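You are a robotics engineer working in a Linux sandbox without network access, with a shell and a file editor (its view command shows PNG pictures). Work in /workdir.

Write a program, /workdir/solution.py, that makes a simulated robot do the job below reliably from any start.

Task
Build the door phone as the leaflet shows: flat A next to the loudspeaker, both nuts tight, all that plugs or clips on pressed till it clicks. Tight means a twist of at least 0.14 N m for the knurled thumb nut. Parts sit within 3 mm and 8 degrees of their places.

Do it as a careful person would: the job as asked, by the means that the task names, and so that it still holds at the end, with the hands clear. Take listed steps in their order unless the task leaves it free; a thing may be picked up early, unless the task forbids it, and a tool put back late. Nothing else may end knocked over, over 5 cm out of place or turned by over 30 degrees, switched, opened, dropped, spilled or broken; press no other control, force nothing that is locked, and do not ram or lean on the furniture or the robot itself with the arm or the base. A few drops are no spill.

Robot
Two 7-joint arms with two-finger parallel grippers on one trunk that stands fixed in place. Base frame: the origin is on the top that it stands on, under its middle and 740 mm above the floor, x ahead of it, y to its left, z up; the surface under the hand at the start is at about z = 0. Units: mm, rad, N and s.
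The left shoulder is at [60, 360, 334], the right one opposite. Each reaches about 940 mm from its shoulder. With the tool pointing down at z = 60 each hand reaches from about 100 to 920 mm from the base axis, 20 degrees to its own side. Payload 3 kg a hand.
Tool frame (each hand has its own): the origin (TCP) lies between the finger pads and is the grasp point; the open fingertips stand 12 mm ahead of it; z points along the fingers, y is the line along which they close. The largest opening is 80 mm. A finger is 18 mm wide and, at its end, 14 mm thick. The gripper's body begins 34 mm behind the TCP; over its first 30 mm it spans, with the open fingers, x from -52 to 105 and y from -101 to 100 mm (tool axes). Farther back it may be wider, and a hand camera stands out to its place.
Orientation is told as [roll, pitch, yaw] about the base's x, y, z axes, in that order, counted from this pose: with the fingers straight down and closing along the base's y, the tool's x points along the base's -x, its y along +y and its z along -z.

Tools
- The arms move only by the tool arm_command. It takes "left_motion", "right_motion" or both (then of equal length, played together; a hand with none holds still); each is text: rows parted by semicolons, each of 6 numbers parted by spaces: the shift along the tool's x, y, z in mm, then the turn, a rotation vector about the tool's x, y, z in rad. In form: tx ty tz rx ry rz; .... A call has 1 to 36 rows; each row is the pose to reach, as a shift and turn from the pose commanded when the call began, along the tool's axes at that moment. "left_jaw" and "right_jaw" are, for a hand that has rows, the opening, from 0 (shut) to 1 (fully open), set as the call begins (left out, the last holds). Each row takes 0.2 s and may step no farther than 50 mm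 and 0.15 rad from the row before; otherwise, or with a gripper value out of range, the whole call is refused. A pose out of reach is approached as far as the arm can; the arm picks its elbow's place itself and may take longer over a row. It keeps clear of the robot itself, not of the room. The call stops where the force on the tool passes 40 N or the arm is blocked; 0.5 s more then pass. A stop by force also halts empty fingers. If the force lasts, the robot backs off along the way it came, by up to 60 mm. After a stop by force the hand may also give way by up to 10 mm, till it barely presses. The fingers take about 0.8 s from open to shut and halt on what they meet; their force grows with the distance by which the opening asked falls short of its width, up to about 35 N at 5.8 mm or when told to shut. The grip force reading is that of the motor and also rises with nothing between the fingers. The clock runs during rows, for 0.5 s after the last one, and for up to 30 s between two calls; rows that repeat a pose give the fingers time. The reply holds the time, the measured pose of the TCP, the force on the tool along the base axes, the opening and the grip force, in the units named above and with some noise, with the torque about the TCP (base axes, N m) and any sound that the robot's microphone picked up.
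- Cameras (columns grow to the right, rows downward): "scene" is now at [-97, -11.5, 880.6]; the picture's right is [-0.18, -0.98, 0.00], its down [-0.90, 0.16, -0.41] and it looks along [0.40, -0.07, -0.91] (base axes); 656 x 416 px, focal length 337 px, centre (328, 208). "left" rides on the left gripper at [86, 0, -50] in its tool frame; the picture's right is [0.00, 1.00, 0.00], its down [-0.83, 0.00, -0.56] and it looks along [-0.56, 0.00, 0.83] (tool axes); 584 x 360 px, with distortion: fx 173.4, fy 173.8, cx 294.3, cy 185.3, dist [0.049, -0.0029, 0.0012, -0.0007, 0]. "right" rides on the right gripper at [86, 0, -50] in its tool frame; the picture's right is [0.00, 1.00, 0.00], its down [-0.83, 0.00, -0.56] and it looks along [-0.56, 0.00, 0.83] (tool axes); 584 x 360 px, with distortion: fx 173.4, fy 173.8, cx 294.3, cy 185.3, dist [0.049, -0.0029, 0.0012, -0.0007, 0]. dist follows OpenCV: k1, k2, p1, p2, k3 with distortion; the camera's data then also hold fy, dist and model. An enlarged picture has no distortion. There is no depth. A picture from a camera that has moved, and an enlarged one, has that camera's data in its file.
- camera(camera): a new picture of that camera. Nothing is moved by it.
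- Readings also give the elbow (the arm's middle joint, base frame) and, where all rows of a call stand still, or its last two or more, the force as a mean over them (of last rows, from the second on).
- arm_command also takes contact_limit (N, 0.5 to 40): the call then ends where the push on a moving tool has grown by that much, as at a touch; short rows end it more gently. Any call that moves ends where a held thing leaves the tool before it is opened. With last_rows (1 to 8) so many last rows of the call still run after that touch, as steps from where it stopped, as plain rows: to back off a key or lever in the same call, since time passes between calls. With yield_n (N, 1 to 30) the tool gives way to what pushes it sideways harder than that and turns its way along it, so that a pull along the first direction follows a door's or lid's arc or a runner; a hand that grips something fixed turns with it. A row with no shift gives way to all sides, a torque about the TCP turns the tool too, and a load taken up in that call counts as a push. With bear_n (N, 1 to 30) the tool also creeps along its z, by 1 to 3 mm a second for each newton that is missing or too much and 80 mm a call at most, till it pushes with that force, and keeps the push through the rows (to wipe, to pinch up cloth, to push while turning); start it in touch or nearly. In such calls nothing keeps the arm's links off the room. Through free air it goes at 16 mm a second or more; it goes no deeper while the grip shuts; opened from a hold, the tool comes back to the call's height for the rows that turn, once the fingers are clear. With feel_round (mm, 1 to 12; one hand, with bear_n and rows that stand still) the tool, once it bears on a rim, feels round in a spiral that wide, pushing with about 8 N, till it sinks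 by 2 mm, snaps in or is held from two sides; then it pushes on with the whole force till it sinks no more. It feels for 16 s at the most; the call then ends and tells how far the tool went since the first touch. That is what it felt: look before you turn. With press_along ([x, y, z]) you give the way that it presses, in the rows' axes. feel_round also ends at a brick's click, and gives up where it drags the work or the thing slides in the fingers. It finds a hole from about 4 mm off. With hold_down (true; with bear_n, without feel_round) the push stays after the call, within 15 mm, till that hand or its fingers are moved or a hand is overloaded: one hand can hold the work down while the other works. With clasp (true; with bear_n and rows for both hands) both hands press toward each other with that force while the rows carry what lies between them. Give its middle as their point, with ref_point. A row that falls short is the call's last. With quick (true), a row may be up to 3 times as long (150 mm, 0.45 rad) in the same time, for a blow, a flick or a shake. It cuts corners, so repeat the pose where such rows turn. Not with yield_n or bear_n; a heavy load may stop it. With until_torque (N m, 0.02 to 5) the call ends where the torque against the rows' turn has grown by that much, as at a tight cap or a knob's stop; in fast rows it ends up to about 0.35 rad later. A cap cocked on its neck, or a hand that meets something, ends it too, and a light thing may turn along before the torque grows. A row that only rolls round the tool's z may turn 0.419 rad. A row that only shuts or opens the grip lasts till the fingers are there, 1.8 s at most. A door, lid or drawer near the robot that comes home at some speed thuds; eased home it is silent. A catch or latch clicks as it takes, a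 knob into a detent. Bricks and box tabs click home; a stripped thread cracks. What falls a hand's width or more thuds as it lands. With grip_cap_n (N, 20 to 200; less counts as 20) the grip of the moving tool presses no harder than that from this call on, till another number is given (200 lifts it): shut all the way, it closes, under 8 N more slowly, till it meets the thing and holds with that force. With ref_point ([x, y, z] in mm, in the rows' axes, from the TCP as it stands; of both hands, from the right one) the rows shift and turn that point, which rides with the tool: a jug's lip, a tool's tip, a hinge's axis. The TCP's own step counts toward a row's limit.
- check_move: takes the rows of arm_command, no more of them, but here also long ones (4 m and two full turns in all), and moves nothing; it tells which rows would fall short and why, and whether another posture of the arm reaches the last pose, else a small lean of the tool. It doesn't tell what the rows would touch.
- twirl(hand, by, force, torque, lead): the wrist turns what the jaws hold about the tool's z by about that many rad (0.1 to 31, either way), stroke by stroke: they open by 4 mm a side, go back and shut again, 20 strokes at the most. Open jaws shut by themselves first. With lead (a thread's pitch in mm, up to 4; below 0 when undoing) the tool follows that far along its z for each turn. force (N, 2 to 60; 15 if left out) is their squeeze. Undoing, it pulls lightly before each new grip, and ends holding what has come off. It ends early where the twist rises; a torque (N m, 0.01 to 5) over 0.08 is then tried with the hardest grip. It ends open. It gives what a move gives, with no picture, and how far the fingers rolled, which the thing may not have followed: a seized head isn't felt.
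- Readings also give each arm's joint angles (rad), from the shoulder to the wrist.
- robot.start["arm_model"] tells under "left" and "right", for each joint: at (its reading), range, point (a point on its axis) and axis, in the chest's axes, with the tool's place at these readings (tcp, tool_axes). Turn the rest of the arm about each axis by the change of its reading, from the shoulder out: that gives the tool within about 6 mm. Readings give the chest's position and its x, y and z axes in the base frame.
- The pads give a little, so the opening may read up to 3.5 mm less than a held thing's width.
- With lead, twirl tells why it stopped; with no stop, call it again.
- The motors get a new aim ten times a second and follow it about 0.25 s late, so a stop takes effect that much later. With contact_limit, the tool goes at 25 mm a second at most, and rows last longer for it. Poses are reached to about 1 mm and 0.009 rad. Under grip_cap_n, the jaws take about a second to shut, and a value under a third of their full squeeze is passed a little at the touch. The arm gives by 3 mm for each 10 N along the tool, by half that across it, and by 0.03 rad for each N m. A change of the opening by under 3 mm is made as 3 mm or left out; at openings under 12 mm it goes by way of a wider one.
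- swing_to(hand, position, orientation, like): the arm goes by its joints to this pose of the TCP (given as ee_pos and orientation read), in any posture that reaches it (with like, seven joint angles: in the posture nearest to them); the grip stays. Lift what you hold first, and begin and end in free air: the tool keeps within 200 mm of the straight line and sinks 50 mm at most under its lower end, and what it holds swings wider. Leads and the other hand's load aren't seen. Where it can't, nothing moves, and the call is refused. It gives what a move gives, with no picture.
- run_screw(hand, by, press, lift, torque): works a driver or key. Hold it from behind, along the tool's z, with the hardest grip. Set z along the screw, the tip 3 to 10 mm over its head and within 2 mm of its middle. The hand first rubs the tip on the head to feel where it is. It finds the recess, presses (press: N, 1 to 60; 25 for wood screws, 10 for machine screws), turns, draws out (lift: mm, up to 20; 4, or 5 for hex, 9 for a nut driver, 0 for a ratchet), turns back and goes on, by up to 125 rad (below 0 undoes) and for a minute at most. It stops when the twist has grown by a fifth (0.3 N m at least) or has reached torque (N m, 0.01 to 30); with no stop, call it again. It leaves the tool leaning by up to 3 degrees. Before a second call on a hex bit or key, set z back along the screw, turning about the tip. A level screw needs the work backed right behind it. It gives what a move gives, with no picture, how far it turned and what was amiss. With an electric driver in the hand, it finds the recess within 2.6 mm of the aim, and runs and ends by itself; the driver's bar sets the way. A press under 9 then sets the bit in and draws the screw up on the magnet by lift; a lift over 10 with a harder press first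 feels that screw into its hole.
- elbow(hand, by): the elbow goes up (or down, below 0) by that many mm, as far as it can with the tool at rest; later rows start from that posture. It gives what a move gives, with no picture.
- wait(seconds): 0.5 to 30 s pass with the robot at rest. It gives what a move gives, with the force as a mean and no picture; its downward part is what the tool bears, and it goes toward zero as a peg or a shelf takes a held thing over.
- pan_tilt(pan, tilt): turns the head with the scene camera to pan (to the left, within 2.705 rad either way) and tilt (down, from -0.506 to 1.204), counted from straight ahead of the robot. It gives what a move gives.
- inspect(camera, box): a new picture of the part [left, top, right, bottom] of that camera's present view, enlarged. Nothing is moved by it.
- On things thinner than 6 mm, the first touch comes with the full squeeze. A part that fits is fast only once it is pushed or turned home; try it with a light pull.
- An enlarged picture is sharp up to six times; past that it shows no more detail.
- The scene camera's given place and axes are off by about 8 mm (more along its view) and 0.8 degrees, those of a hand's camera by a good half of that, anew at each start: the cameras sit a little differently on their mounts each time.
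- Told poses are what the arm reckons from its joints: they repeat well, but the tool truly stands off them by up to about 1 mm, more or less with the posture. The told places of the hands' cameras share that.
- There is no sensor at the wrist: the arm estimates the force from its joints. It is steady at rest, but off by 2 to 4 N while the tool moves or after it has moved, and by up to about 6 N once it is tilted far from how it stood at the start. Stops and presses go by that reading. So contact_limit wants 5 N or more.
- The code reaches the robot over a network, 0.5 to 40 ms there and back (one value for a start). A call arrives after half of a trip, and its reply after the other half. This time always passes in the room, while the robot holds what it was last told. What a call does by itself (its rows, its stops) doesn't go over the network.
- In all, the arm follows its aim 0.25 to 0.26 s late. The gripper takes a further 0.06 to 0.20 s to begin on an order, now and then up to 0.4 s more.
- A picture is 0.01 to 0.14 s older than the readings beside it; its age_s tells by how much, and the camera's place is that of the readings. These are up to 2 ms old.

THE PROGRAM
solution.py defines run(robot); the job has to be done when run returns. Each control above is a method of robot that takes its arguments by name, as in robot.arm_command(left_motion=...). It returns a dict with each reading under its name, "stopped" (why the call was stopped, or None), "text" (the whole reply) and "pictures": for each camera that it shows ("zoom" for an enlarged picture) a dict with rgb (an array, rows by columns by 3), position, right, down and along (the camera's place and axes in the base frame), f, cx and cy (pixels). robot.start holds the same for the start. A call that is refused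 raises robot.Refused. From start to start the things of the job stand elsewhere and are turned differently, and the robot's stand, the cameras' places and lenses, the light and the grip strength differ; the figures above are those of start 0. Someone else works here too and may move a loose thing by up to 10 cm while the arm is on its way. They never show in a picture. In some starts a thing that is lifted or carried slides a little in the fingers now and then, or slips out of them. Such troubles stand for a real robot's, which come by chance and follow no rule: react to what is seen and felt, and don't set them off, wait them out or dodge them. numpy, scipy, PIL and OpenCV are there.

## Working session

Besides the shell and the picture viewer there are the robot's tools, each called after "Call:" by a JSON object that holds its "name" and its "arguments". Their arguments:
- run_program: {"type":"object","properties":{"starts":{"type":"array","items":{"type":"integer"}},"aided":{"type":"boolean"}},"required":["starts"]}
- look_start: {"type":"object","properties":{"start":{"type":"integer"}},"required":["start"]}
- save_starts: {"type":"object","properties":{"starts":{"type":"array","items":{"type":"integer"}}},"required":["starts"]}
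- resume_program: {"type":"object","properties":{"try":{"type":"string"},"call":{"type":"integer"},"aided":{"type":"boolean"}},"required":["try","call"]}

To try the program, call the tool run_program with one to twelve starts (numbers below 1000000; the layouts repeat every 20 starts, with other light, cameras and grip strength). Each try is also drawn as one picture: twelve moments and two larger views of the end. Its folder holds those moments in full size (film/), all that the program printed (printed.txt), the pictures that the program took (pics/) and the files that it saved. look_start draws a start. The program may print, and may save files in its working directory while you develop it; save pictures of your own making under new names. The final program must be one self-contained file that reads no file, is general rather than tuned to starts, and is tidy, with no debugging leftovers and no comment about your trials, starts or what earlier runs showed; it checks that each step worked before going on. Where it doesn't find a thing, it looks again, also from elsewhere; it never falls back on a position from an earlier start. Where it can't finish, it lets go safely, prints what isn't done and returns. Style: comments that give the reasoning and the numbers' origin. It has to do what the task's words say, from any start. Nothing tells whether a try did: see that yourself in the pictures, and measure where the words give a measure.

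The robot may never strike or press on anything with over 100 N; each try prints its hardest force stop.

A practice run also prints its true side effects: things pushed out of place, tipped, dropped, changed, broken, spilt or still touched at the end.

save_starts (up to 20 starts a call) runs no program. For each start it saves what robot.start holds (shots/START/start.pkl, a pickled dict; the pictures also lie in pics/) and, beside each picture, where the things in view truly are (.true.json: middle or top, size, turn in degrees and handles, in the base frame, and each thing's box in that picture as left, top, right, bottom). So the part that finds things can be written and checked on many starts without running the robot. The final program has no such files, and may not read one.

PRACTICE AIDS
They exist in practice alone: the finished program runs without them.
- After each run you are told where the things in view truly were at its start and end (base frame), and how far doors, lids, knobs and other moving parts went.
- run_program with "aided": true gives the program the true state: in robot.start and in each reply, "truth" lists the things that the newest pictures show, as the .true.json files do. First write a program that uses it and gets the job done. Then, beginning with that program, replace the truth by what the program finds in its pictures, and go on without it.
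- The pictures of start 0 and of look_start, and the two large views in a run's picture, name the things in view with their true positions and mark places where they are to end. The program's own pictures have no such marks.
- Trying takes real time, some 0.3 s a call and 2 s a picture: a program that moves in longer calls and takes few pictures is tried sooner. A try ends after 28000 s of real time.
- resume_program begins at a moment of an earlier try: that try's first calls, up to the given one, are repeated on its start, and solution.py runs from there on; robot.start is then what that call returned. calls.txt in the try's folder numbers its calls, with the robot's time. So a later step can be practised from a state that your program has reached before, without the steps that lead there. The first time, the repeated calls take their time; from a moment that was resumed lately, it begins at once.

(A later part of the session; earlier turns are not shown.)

View /workdir/v/a.png

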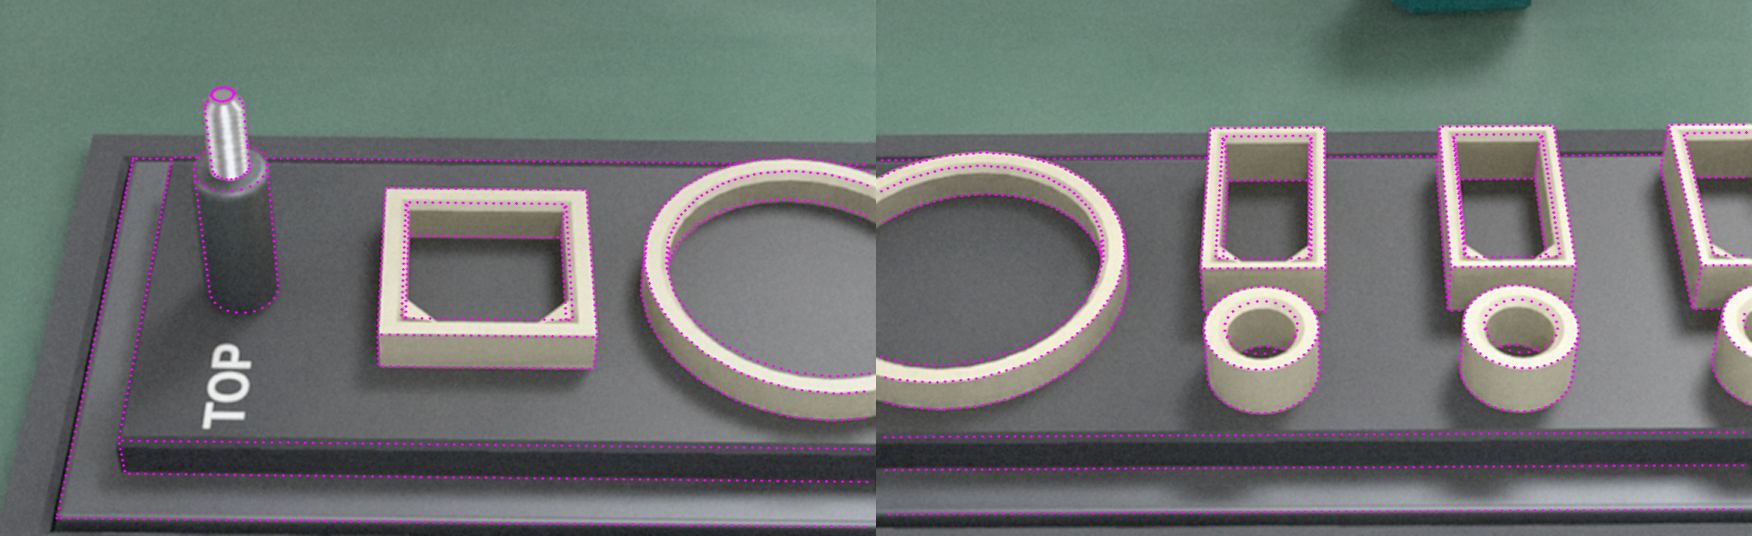

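```bash
cd /workdir && ls -la . src dev runs
```

```text
.:
total 64
drwxr-xr-x  9 agent agent  4096 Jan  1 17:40 .
drwxr-xr-x 22 root  root   4096 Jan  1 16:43 ..
drwxr-xr-x  3 agent agent  4096 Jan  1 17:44 dev
drwxr-xr-x  2 agent agent  4096 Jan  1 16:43 pics
drwxr-xr-x 18 agent agent  4096 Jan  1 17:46 runs
drwxr-xr-x 22 agent agent  4096 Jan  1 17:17 shots
-rw-r--r--  1 agent agent 22031 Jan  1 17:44 solution.py
drwxr-xr-x  2 agent agent  4096 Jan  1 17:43 src
drwxr-xr-x  3 agent agent  4096 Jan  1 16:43 start0
drwxr-xr-x  2 agent agent  4096 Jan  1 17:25 v

dev:
total 44
drwxr-xr-x 3 agent agent 4096 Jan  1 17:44 .
drwxr-xr-x 9 agent agent 4096 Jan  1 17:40 ..
drwxr-xr-x 2 agent agent 4096 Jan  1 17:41 __pycache__
-rw-r--r-- 1 agent agent 3901 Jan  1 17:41 base0.py
-rw-r--r-- 1 agent agent  289 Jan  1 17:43 build.py
-rw-r--r-- 1 agent agent 1951 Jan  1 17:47 d_chassis.py
-rw-r--r-- 1 agent agent 2322 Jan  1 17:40 dims.py
-rw-r--r-- 1 agent agent 2389 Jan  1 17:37 kin.py
-rw-r--r-- 1 agent agent 1293 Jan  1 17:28 mont.py
-rw-r--r-- 1 agent agent 1417 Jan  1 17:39 rect.py
-rw-r--r-- 1 agent agent 1730 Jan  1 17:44 x_survey.py

runs:
total 72
drwxr-xr-x 18 agent agent 4096 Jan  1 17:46 .
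drwxr-xr-x  9 agent agent 4096 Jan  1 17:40 ..
drwxr-xr-x  4 agent agent 4096 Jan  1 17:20 002_start0
drwxr-xr-x  4 agent agent 4096 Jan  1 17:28 003_start0
drwxr-xr-x  4 agent agent 4096 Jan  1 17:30 004_start0
drwxr-xr-x  4 agent agent 4096 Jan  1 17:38 005_start0
drwxr-xr-x  4 agent agent 4096 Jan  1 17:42 006_start0
drwxr-xr-x  4 agent agent 4096 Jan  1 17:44 007_start16
drwxr-xr-x  4 agent agent 4096 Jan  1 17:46 008_start0
drwxr-xr-x  4 agent agent 4096 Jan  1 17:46 008_start1
drwxr-xr-x  4 agent agent 4096 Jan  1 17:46 008_start10
drwxr-xr-x  4 agent agent 4096 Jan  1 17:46 008_start12
drwxr-xr-x  4 agent agent 4096 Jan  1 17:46 008_start13
drwxr-xr-x  4 agent agent 4096 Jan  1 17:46 008_start17
drwxr-xr-x  4 agent agent 4096 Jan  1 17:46 008_start2
drwxr-xr-x  4 agent agent 4096 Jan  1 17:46 008_start3
drwxr-xr-x  4 agent agent 4096 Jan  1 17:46 008_start5
drwxr-xr-x  4 agent agent 4096 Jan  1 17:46 008_start8

src:
total 32
drwxr-xr-x 2 agent agent 4096 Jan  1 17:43 .
drwxr-xr-x 9 agent agent 4096 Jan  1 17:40 ..
-rw-r--r-- 1 agent agent 6519 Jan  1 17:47 a_geom.py
-rw-r--r-- 1 agent agent 7618 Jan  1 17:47 b_fit.py
-rw-r--r-- 1 agent agent 7366 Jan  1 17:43 d_arm.py
```

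```bash
cd /workdir && cat src/a_geom.py src/b_fit.py
```

```text
import itertools

import cv2
import numpy as np
from scipy.spatial.transform import Rotation

# ---------------------------------------------------------------------------
# Poses: 4 x 4 matrices, mm and rad
# ---------------------------------------------------------------------------

EX, EY, EZ = np.eye(3)
DOWN = np.diag([-1.0, 1.0, -1.0])  # the tool's axes at orientation [0, 0, 0]


def pose(position=(0, 0, 0), axes=None):
    result = np.eye(4)
    result[:3, 3] = position
    if axes is not None:
        result[:3, :3] = axes
    return result


def turn(vector):
    return Rotation.from_rotvec(vector).as_matrix()


def turn_vector(axes):
    return Rotation.from_matrix(axes).as_rotvec()


def inverse(frame):
    return pose(-frame[:3, :3].T @ frame[:3, 3], frame[:3, :3].T)


def place(frame, points):
    return np.asarray(points, float) @ frame[:3, :3].T + frame[:3, 3]


def shifted(frame, shift):
    return pose(frame[:3, 3] + shift, frame[:3, :3])


def nudged(frame, step):
    """The frame after a shift and a turn along its own axes."""
    return frame @ pose(step[:3], turn(step[3:]))


def step_between(start, end):
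    relative = inverse(start) @ end
    return np.r_[relative[:3, 3], turn_vector(relative[:3, :3])]


def unit(vector):
    return vector / np.maximum(np.linalg.norm(vector, axis=-1, keepdims=True), 1e-9)


def angle_between(a, b):
    return np.arccos(np.clip(unit(a) @ unit(b), -1, 1))


def shortest_turn(a, b):
    """The least rotation that takes direction a to direction b."""
    axis = np.cross(a, b)
    if np.linalg.norm(axis) < 1e-6:
        axis = np.cross(a, EX if abs(a[0]) < 0.9 else EY)
    return turn(unit(axis) * angle_between(a, b))


def frame_along(z, y_hint):
    x = unit(np.cross(y_hint, z))
    return np.c_[x, np.cross(unit(z), x), unit(z)]


# ---------------------------------------------------------------------------
# Shapes: outlines swept along z, with sample points on edges and faces
# ---------------------------------------------------------------------------


def ring(diameter, z, at=(0, 0), sides=24):
    angle = np.arange(sides) * 2 * np.pi / sides
    return np.c_[at[0] + diameter / 2 * np.cos(angle),
                 at[1] + diameter / 2 * np.sin(angle), np.full(sides, float(z))]


def rect(width, length, z, at=(0, 0)):
    corners = np.array([[1, 1], [-1, 1], [-1, -1], [1, -1]]) * [width / 2, length / 2]
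    return np.c_[corners + at, np.full(4, float(z))]


def sweep(*items):
    """Faces between successive outlines: outline, colour, outline, ...

    The outlines run anticlockwise and follow the surface from below, up the
    outside and in over the top. A colour at either end closes that end.
    Returns a list of (corners, colour).
    """
    faces = []
    for i, colour in enumerate(items):
        if not isinstance(colour, str):
            continue
        if i == 0:
            faces.append((items[1][::-1], colour))
        elif i == len(items) - 1:
            faces.append((items[-2], colour))
        else:
            low, high = items[i - 1], items[i + 1]
            for k in range(len(low)):
                faces.append((np.array([low[k - 1], low[k], high[k], high[k - 1]]), colour))
    return faces


class Shape:
    """A surface of flat convex faces, and what a camera sees of it."""

    def __init__(self, faces, spacing=1.0):
        triangles, self.colours, edges = [], [], {}
        for corners, colour in faces:
            normal = unit(np.cross(corners, np.roll(corners, -1, 0)).sum(0))
            for k in range(len(corners)):
                ends = corners[k - 1], corners[k]
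                key = frozenset(tuple(np.round(end, 3)) for end in ends)
                edges.setdefault(key, (ends, []))[1].append((normal, colour))
                if k >= 2:
                    triangles.append(corners[[0, k - 1, k]])
                    self.colours.append(colour)
        self.triangles = np.array(triangles)
        self.colours = np.array(self.colours)
        self.corners = np.unique(self.triangles.reshape(-1, 3), axis=0)
        self.radius = np.linalg.norm(self.corners, axis=1).max()

        self.ends = np.array([ends for ends, _ in edges.values()])
        sides = [(met[0], met[-1], len(met)) for _, met in edges.values()]
        normals = np.array([[a[0], b[0]] for a, b, _ in sides])
        # Facets of a round wall (15 degrees apart) show only as its outline.
        crease = np.array([count == 1 or a[1] != b[1] or a[0] @ b[0] < 0.8
                           for a, b, count in sides])
        run = self.ends[:, 1] - self.ends[:, 0]
        length = np.linalg.norm(run, axis=1)
        counts = np.maximum(1, np.round(length / spacing)).astype(int)
        self.edge = np.repeat(np.arange(len(counts)), counts)
        self.share = np.concatenate([(np.arange(n) + 0.5) / n for n in counts])
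        self.points = self.ends[self.edge, 0] + self.share[:, None] * run[self.edge]
        self.tangents = unit(run)[self.edge]
        self.normals, self.crease = normals[self.edge], crease[self.edge]
        self.weights = (length / counts / spacing)[self.edge]

    def hits(self, eye, targets):
        """First face on the ray from eye to each target: (share of the way, index)."""
        a = self.triangles[:, 0] - eye
        b, c = self.triangles[:, 1] - eye, self.triangles[:, 2] - eye
        normal = np.cross(b - a, c - a)
        depth = (a * normal).sum(1)
        front = np.flatnonzero(depth < 0)
        a, b, c, rays = a[front], b[front], c[front], targets - eye
        inside = ((rays @ np.cross(a, b).T <= 0) & (rays @ np.cross(b, c).T <= 0)
                  & (rays @ np.cross(c, a).T <= 0))
        share = np.where(inside, depth[front] / np.minimum(rays @ normal[front].T, -1e-9), np.inf)
        first = share.argmin(1)
        return share[np.arange(len(rays)), first], front[first]

    def hides(self, eye, targets, slack=0.4):
        return self.hits(eye, targets)[0] < 1 - slack / np.linalg.norm(targets - eye, axis=1)

    def visible_edges(self, eye):
        facing = np.einsum("nij,nj->ni", self.normals, eye - self.points) > 0
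        shown = np.flatnonzero(np.where(self.crease, facing.any(1), facing[:, 0] != facing[:, 1]))
        return shown[~self.hides(eye, self.points[shown])]

    def colours_seen(self, eye, targets):
        """The colour on the ray to each target; "" where it misses the shape."""
        share, index = self.hits(eye, targets)
        return np.where(np.isfinite(share), self.colours[index], "")


# ---------------------------------------------------------------------------
# Pictures, and fitting a shape's edges to them
# ---------------------------------------------------------------------------


class View:
    """A picture with its camera's frame (x right, y down, z along the view)."""

    def __init__(self, picture, frame):
        self.rgb = np.ascontiguousarray(picture["rgb"]).astype(np.float32)
        self.frame = frame
        self.focal = np.array([picture["f"], picture.get("fy", picture["f"])])
        # The told centre counts from the picture's edge, arrays from the first pixel's middle.
        self.centre = np.array([picture["cx"], picture["cy"]]) - 0.5
        self.bend = picture.get("dist", (0, 0))[:2]
        self.size = np.array(self.rgb.shape[1::-1])
        self.screens = []  # (shape, frame) of things that may stand in the way

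    @property
    def eye(self):
        return self.frame[:3, 3]

    def project(self, points):
        local = (points - self.eye) @ self.frame[:3, :3]
        flat = local[..., :2] / np.maximum(local[..., 2:], 1.0)
        spread = np.minimum((flat ** 2).sum(-1, keepdims=True), 8.0)
        return self.centre + self.focal * flat * (1 + spread * (self.bend[0] + spread * self.bend[1]))

    def inside(self, pixels, margin=0):
        return ((pixels >= margin) & (pixels <= self.size - 1 - margin)).all(-1)

    def scale(self, point):
        """Pixels a millimetre at that point."""
        return self.focal[0] / max((point - self.eye) @ self.frame[:3, 2], 1.0)

    def sample(self, pixels):
        pixels = pixels.astype(np.float32)
        return cv2.remap(self.rgb, pixels[..., 0], pixels[..., 1], cv2.INTER_LINEAR,
                         borderMode=cv2.BORDER_REPLICATE)

    def clear(self, points):
        """Which of these points the picture shows."""
        shown = self.inside(self.project(points), 3)
        for shape, frame in self.screens:
            back = inverse(frame)
            shown &= ~shape.hides(place(back, self.eye), place(back, points))
        return shown


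# The parts' paints as RGB at a middling exposure. Bare metal mirrors its surroundings and has none.
PAINTS = {"cream": (200, 195, 165), "dark": (55, 55, 60), "white": (215, 215, 215), "grey": (125, 125, 125),
          "red": (180, 50, 45), "yellow": (190, 155, 25), "teal": (25, 135, 135), "blue": (45, 70, 165),
          "green": (35, 90, 50), "copper": (150, 85, 55), "glass": (50, 60, 110)}


class EdgeMatch:
    """For each visible edge point of a shape, the steps in the picture across that edge."""

    CHOICES = 3

    def __init__(self, shape, frame, view, reach):
        self.view = view
        eye = place(inverse(frame), view.eye)
        index = shape.visible_edges(eye)
        self.index = index = index[view.clear(place(frame, shape.points[index]))]
        if not len(index):
            return
        self.points = shape.points[index]
        world = place(frame, self.points)
        self.scale = view.scale(world.mean(0))
        self.pixels = view.project(world)
        along = view.project(place(frame, self.points + shape.tangents[index])) - self.pixels
        self.weights = shape.weights[index] * np.minimum(np.linalg.norm(along, axis=1) / self.scale, 1)
        along = unit(along)
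        self.across = along[:, ::-1] * [1, -1]

        # Between two paints the step has a known direction; within one paint it is only shading.
        aside = unit(np.cross(shape.tangents[index], self.points - eye)) * 0.25
        sides = [shape.colours_seen(eye, self.points + way * aside) for way in (-1, 1)]
        paints = [np.array([PAINTS.get(colour, (np.nan,) * 3) for colour in side]) for side in sides]
        expected = unit(np.nan_to_num((paints[1] - paints[0]) / (paints[1] + paints[0] + 60)))
        self.weights = self.weights * np.where(sides[0] == sides[1], 0.3, 1)

        span = int(reach * self.scale) + 3
        offsets = np.arange(-span, span + 1)
        line = self.pixels[:, None] + offsets[:, None] * self.across[:, None]
        # Averaging along the edge takes out the grain.
        gap = np.clip(self.scale / 4, 0.7, 2.0)
        profile = sum(view.sample(line + k * gap * along[:, None]) for k in (-2, -1, 0, 1, 2)) / 5
        change = profile[:, 2:] - profile[:, :-2]
        slope = np.linalg.norm(change, axis=2)
        slope *= np.einsum("nkc,nc->nk", change, expected) >= 0
        before, here, after = slope[:, :-2], slope[:, 1:-1], slope[:, 2:]
        # Steps count against the local brightness, as dark parts have faint edges.
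        peaks = ((here >= before) & (here > after)) * here / (profile[:, 2:-2].mean(2) + 30)
        best = np.argsort(-peaks, axis=1)[:, :self.CHOICES]
        before, here, after, peaks = (np.take_along_axis(x, best, 1) for x in (before, here, after, peaks))
        fine = 0.5 * (before - after) / np.minimum(before - 2 * here + after, -1e-9)
        self.offsets = offsets[2:-2][best] + np.clip(fine, -0.5, 0.5)
        # Grain gives steps up to about 0.05; from 0.25 on an edge is beyond doubt.
        self.strengths = np.clip((peaks - 0.05) / 0.2, 0, 1)

    def moved(self, world):
        """How far, in mm across the edge, the points have moved in the picture."""
        return ((self.view.project(world) - self.pixels) * self.across).sum(-1) / self.scale

    def misses(self, world, tolerance):
        """Distance in mm from each point to its likeliest step, and the trust in that."""
        tolerance = max(tolerance, 0.7 / self.scale)
        miss = self.offsets / self.scale - self.moved(world)[:, None]
        trust = self.strengths / (1 + (miss / tolerance) ** 2) ** 2
        rows, best = np.arange(len(miss)), trust.argmax(1)
        return miss[rows, best], trust[rows, best] * self.weights


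def fit_edges(shape, frame, views, leeway, reaches=(2.5, 1.2, 0.7)):
    """Move the frame till the shape's edges lie on the pictures' edges.

    leeway is a 6 x 6 information matrix that holds the frame near its first
    value. Returns the frame, the share of edges found, and their information.
    """
    first, found, gained = frame, 0.0, np.zeros((6, 6))
    probes = np.diag([0.05] * 3 + [0.002] * 3)
    for reach in reaches:
        matches = [EdgeMatch(shape, frame, view, reach) for view in views]
        matches = [match for match in matches if len(match.index) > 5]
        if not matches:
            return first, 0.0, gained
        slopes = [np.stack([m.moved(place(nudged(frame, probe), m.points)) / probe.sum()
                            for probe in probes], 1) for m in matches]
        for tolerance in reach * np.array([0.8, 0.6, 0.45, 0.35]):
            gained, pull = np.zeros((6, 6)), leeway @ step_between(frame, first)
            for match, slope in zip(matches, slopes):
                miss, trust = match.misses(place(frame, match.points), tolerance)
                # Neighbouring points err alike, so each counts as good to 0.3 mm or 2 px only.
                weighted = slope.T * trust / max(0.3, 2 / match.scale) ** 2
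                gained += weighted @ slope
                pull += weighted @ miss
            frame = nudged(frame, np.linalg.solve(gained + leeway, pull))
    found = (sum(m.misses(place(frame, m.points), 0.6)[1].sum() for m in matches)
             / sum(m.weights.sum() for m in matches))
    return frame, found, gained


def leeway(frame, axes, shifts, turns):
    """Information matrix for expected errors (mm, rad) along the given axes."""
    local = np.kron(np.eye(2), frame[:3, :3].T @ axes)
    return local @ np.diag(1 / np.r_[shifts, turns] ** 2) @ local.T
```

```bash
cd /workdir && cat src/d_arm.py dev/base0.py dev/x_survey.py dev/build.py
```

```text
# ---------------------------------------------------------------------------
# The arms: joints, bodies, and their distance to things
# ---------------------------------------------------------------------------

HANDS = {"left": 1, "right": -1}
OTHER = {"left": "right", "right": "left"}
# Link lengths as arm_model gives them, each in the frame of the joint before it.
UPPER_ARM, FOREARM, WRIST = np.array([[82.5, 0, 316], [-82.5, 0, 384], [-88, 0, 207]])
LOWEST = np.array([-2.862, -1.728, -2.862, 0.105, -2.862, -0.576, -3.648])
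HIGHEST = np.array([2.862, 1.728, 2.862, 3.037, 2.862, 3.124, 2.077])
FINGERTIP = 12.0  # ahead of the TCP
FULL_OPENING = 80.0


def shoulder(hand):
    return np.array([60.0, 360.0 * HANDS[hand], 334.0])


def about(axis, angles):
    """Rotations about y (axis 1) or z (axis 2), one for each angle."""
    i, j = (axis + 1) % 3, (axis + 2) % 3
    result = np.zeros(np.shape(angles) + (3, 3))
    result[..., axis, axis] = 1
    result[..., i, i] = result[..., j, j] = np.cos(angles)
    result[..., j, i] = np.sin(angles)
    result[..., i, j] = -np.sin(angles)
    return result


def wrapped(angle):
    return (angle + np.pi) % (2 * np.pi) - np.pi


def mirrored(hand, joints):
    """The left arm counts its joints 1, 3, 5 and 7 the other way round."""
    return joints * np.array([-HANDS[hand], 1] * 4)[:7]


def postures(hand, tool, count=72):
    """All joint angles that reach this pose, sampled along the last joint's range."""
    q7 = np.linspace(LOWEST[6], HIGHEST[6], count)
    wrist = tool[:3, :3] @ about(2, HANDS[hand] * q7)
    span = tool[:3, 3] - wrist @ WRIST - shoulder(hand)
    upper, fore = np.linalg.norm(UPPER_ARM), np.linalg.norm(FOREARM)
    stretched = np.arctan2(UPPER_ARM[0], UPPER_ARM[2]) - np.arctan2(FOREARM[0], FOREARM[2])
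    found = []
    with np.errstate(invalid="ignore"):
        q4 = stretched + np.arccos(((span ** 2).sum(1) - upper ** 2 - fore ** 2) / (2 * upper * fore))
        in_forearm = about(1, -q4) @ UPPER_ARM + FOREARM
        in_wrist = np.einsum("nji,nj->ni", wrist, span)
        swing = np.arccos(in_forearm[:, 2] / np.hypot(in_wrist[:, 0], in_wrist[:, 2]))
        for side in (1, -1):
            q6 = wrapped(side * swing - np.arctan2(in_wrist[:, 0], in_wrist[:, 2]) - 1.3) + 1.3
            bent = np.einsum("nij,nj->ni", about(1, q6), in_wrist)
            q5 = wrapped(np.arctan2(0, in_forearm[:, 0]) - np.arctan2(bent[:, 1], bent[:, 0]))
            top = wrist @ about(1, -q6) @ about(2, -q5) @ about(1, -q4)
            for lean in (1, -1):
                found.append(np.c_[np.arctan2(lean * top[:, 1, 2], lean * top[:, 0, 2]),
                                   lean * np.arccos(np.clip(top[:, 2, 2], -1, 1)),
                                   np.arctan2(lean * top[:, 2, 1], -lean * top[:, 2, 0]),
                                   q4, q5, q6, -HANDS[hand] * q7])
        joints = mirrored(hand, np.vstack(found))
        return joints[((joints >= LOWEST) & (joints <= HIGHEST)).all(1)]


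def beads(start, end, count, radius):
    """A row of balls, as (x, y, z, radius)."""
    return np.c_[np.linspace(start, end, count), np.full(count, radius)]


def carried(origins, axes, balls):
    """Balls given in a link's frame, for many placings of that link."""
    centres = origins[..., None, :] + balls[:, :3] @ np.swapaxes(axes, -1, -2)
    return np.concatenate([centres, np.broadcast_to(balls[:, 3:], centres.shape[:-1] + (1,))], -1)


# The gripper's body, the block on its back and its camera, as the other hand's camera shows them.
GRIPPER_BODY = np.vstack([beads([x, -91, z], [x, 91, z], 11, 12) for x in (-11, 11) for z in (-46, -85)]
                         + [beads([-40, y, -58], [-40, y, -74], 2, 14) for y in (-6, 6)]
                         + [beads([88, 0, -67], [88, 0, -67], 1, 21), beads([40, 0, -90], [65, 0, -78], 2, 10)])


def finger_balls(opening):
    """Pads 18 x 18 x 15 mm, on stems that flare to 26 mm at 22 mm behind the TCP."""
    balls = []
    for z, inner, outer, half in ((10, 2, 13, 6), (6, 2, 13, 7), (1, 2, 13, 7), (-4, 2, 13, 7),
                                  (-11, 12, 17, 8), (-20, 16, 23, 8), (-30, 14, 24, 8)):
        for x, side in itertools.product((-half, 0, half), (-1, 1)):
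            balls.append(beads([x, side * (opening / 2 + inner), z], [x, side * (opening / 2 + outer), z], 3, 2))
    return np.vstack(balls)


def arm_balls(hand, joints):
    """For rows of joint angles: balls round the upper arm, the forearm and the wrist; and the tool."""
    q = mirrored(hand, np.atleast_2d(joints))
    root = np.broadcast_to(shoulder(hand), (len(q), 3))
    turret = about(2, q[:, 0])
    upper = turret @ about(1, q[:, 1]) @ about(2, q[:, 2])
    elbow = root + upper @ UPPER_ARM
    fore = upper @ about(1, q[:, 3])
    pivot = elbow + fore @ FOREARM
    twisted = fore @ about(2, q[:, 4])
    wrist = twisted @ about(1, q[:, 5])
    tools = np.tile(np.eye(4), (len(q), 1, 1))
    tools[:, :3, 3], tools[:, :3, :3] = pivot + wrist @ WRIST, wrist @ about(2, q[:, 6])
    inner = np.concatenate([carried(root, turret, beads([0, -70, 0], [0, 70, 0], 3, 58)),
                            carried(root, upper, beads([0, 0, 70], [0, 0, 210], 3, 58))], 1)
    middle = np.concatenate([carried(elbow, fore, beads([0, -55, 0], [0, 55, 0], 3, 58)),
                             carried(elbow, fore, beads([-82, 0, 90], [-82, 0, 170], 2, 58)),
                             carried(pivot, twisted, beads([0, 70, -160], [0, 85, -70], 3, 32))], 1)
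    outer = np.concatenate([carried(pivot, twisted, beads([0, 0, 0], [0, 75, 0], 2, 52)),
                            carried(pivot, wrist, beads([-88, 0, -10], [-88, 0, 75], 3, 46))], 1)
    return inner, middle, outer, tools


def trunk_balls():
    """The arms' fixed columns, wider at the foot, and the camera's pole between them."""
    balls = [beads([10, 0, 0], [-50, 0, 800], 17, 50)]
    for side in HANDS.values():
        balls += [beads([55, 360 * side, 20], [55, 360 * side, 90], 2, 88),
                  beads([60, 360 * side, 160], [60, 360 * side, 280], 3, 62)]
    return np.vstack(balls)


TRUNK = trunk_balls()


def ball_gap(a, b):
    """Least gap between two sets of balls, for each placing."""
    apart = np.linalg.norm(a[..., :, None, :3] - b[..., None, :, :3], axis=-1)
    return (apart - a[..., :, None, 3] - b[..., None, :, 3]).min((-1, -2))


class Blocks:
    """Boxes and cylinders that the robot has to keep off: (frame, size, is round)."""

    def __init__(self, blocks):
        self.frames = np.array([frame for frame, _, _ in blocks])
        self.halves = np.array([size for _, size, _ in blocks]) / 2
        self.round = np.array([is_round for _, _, is_round in blocks])

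    def gaps(self, balls):
        """Gap between each ball (rows) and each block (columns)."""
        offset = balls[..., None, :3] - self.frames[:, :3, 3]
        local = np.abs(np.einsum("...bi,bij->...bj", offset, self.frames[:, :3, :3]))
        local[..., 0] = np.where(self.round, np.hypot(local[..., 0], local[..., 1]), local[..., 0])
        local[..., 1] = np.where(self.round, -1e4, local[..., 1])
        beyond = local - self.halves
        return (np.linalg.norm(np.maximum(beyond, 0), axis=-1) + np.minimum(beyond.max(-1), 0)
                - balls[..., 3:])

    def gap(self, balls):
        return self.gaps(balls).min((-1, -2))
import numpy as np, pickle, time
from scipy.spatial.transform import Rotation as Rot
R0=np.diag([-1.,1,-1])
def rmat(rpy): return Rot.from_euler('xyz',rpy).as_matrix()@R0
def rpy(R): return Rot.from_matrix(R@R0).as_euler('xyz')
CAMP=np.array([86.,0,-50]); 
CAMR=np.array([[0,1,0],[-0.8271,0,-0.562],[-0.562,0,0.8271]]).T  # columns right, down, along in tool
class B:
    def __init__(s,robot):
        s.r=robot; s.last=robot.start; s.log=[]
        s.truth=robot.start.get('truth')
    def call(s,name,**k):
        r=getattr(s.r,name)(**k)
        if 'left_ee_pos' in r: s.last=r
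        if r.get('truth'): s.truth=r['truth']
        return r
    def pose(s,h): return np.array(s.last[h+'_ee_pos'],float), rmat(s.last[h+'_orientation'])
    def rows(s,h,way,step=40,turn=0.13):
        p0,Ra=s.pose(h); p,R=p0,Ra; out=[]
        for q,Q in way:
            q=np.array(q,float); Q=R if Q is None else Q
            rv=Rot.from_matrix(R.T@Q).as_rotvec()
            n=int(max(1,np.ceil(np.linalg.norm(q-p)/step),np.ceil(np.linalg.norm(rv)/turn)))
            for i in range(1,n+1):
                pi=p+(q-p)*i/n; Ri=R@Rot.from_rotvec(rv*i/n).as_matrix()
                out.append(np.r_[Ra.T@(pi-p0),Rot.from_matrix(Ra.T@Ri).as_rotvec()])
            p,R=q,Q
        return out
    def go(s,h,*way,jaw=None,step=40,**k):
        rows=s.rows(h,way,step)
        while len(rows)>36:
            s.call('arm_command',**{h+'_motion':';'.join(' '.join('%.4f'%x for x in r) for r in rows[:30])})
            rows=s.rows(h,way[-1:],step)
        a={h+'_motion':';'.join(' '.join('%.4f'%x for x in r) for r in rows)}
        if jaw is not None: a[h+'_jaw']=jaw
        r=s.call('arm_command',**a,**k)
        q,Q=way[-1]; p,R=s.pose(h)
        print('go',h,np.round(q,1),'err',np.round(p-q,1),np.round(Rot.from_matrix(R@Q.T).as_rotvec(),3) if Q is not None else '',r['stopped'],'F',r[h+'_wrist_force'],'w',r[h+'_gripper_width'],'t',r['time_s'])
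        return r
    def zoom(s,cam,X,half,ref):
        """ref: a picture giving the camera's present place"""
        d=np.array(X,float)-ref['position']; x=d@ref['right']/(d@ref['along']); y=d@ref['down']/(d@ref['along'])
        if 'dist' in ref:
            k1,k2=ref['dist'][:2]; r2=x*x+y*y; g=1+k1*r2+k2*r2*r2; x*=g;y*=g
        u=ref['cx']+ref['f']*x; v=ref['cy']+ref['f']*y; hh=half*ref['f']/(d@ref['along'])
        H,W=ref['rgb'].shape[:2]
        box=[max(0,u-hh*W/H),max(0,v-hh),min(W,u+hh*W/H),min(H,v+hh)]
        r=s.call('inspect',camera=cam,box=[int(round(b)) for b in box])
        return r['pictures']['zoom']
    def cam(s,h):
        p,R=s.pose(h); C=R@CAMR; ref=dict(s.r.start['pictures'][h])
        ref.update(position=p+R@CAMP,right=C[:,0],down=C[:,1],along=C[:,2]); return ref
    def look(s,h,X,dist,R):
        p=np.array(X,float)-R@CAMR[:,2]*dist-R@CAMP
        return p,R
    def T(s,name,i=0): return [t for t in s.truth if name in t['name']][i]
import kin
def natural(h,p,R,cur=None):
    Q=kin.ik(h,np.array(p,float),R,240)
    if not len(Q): return None
    m=np.minimum(Q-kin.LO,kin.HI-Q)
    c=Q[:,2]**2+0.5*Q[:,4]**2+0.3*Q[:,0]**2+(np.maximum(0,0.3-m)**2).sum(1)*20
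    if cur is not None: c+=0.1*((Q-cur)**2).sum(1)
    return Q[c.argmin()]
def swing(s,h,p,R,verbose=True):
    q=natural(h,p,R,np.array(s.last[h+'_joint angles']))
    try:
        r=s.call('swing_to',hand=h,position=[float(x) for x in p],orientation=[float(x) for x in rpy(R)],**({} if q is None else dict(like=[float(x) for x in q])))
        if verbose: print('swing',h,np.round(p),'like',None if q is None else np.round(q,2),'got',np.round(r[h+'_joint angles'],2),'err',np.round(s.pose(h)[0]-p,1),r['time_s'],r['stopped'])
        return r
    except s.r.Refused as e: print('REFUSED',h,p,e)
B.swing=swing
def notes(r): return [l for l in r['text'].split('\n') if not l.startswith(('left_','right_','chest','head','time')) and 'joints allow' not in l]
import sys; sys.path.insert(0,'/workdir/dev')
import base0, pickle
def run(robot):
    b=base0.B(robot); shots=[]; truth={}
    rmat=base0.rmat
    def note(T):
        for t in T or []:
            if not any(u['name']==t['name'] and np.linalg.norm(np.subtract(u['centre'],t['centre']))<3 for u in truth.values()): truth[len(truth)]=t
    note(b.truth)
    B=np.array(b.T('board')['centre']); C=B+[-50,0,14]
    def shot(tag,h,box):
        r=b.call('inspect',camera=h,box=box); note(r.get('truth'))
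        shots.append((tag,h,r['pictures']['zoom'],{k:v for k,v in b.last.items() if k not in('pictures','text','truth')}))
    b.swing('right',[380,-360,450],rmat([0,0,0]),False)
    for h,s in (('left',1),('right',-1)):
        az=np.arctan2(C[1]-360*s,C[0]-60)
        for k in (-1,0,1):
            yaw=az-s*(0.785+k*1.5)
            R=rmat([0,0.15 if k else 0.3,yaw]); p,R=b.look(h,C,250,R)
            if b.swing(h,p,R,False):
                z=b.zoom(h,C,95,b.cam(h)); shots.append(('cal',h,z,{k:v for k,v in b.last.items() if k not in('pictures','text','truth')}))
        X=B+[-27,s*235,0]
        R=rmat([0,0.35,0]); p=X+[0,0,400]-R@base0.CAMP
        b.swing(h,p,R,False)
        for dx in (-85,85):
            for dy in (-95,95):
                z=b.zoom(h,X+[dx,dy,0],108,b.cam(h)); note(b.truth); shots.append(('survey',h,z,{k:v for k,v in b.last.items() if k not in('pictures','text','truth')}))
        r=b.call('camera',camera=h); note(b.truth); shots.append(('wide',h,r['pictures'][h],{k:v for k,v in b.last.items() if k not in('pictures','text','truth')}))
        if s>0: b.swing(h,[380,360,450],rmat([0,0,0]),False)
    pickle.dump((shots,list(truth.values())),open('survey.pkl','wb'))
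    print(len(truth))
import glob,sys
def source(skip=()):
    return ''.join(open(f).read() for f in sorted(glob.glob('/workdir/src/[a-z]*.py')) if not any(s in f for s in skip))
if __name__=='__main__':
    open('/workdir/solution.py','w').write(source()+''.join('\n\n'+open(f).read() for f in sys.argv[1:]))
```

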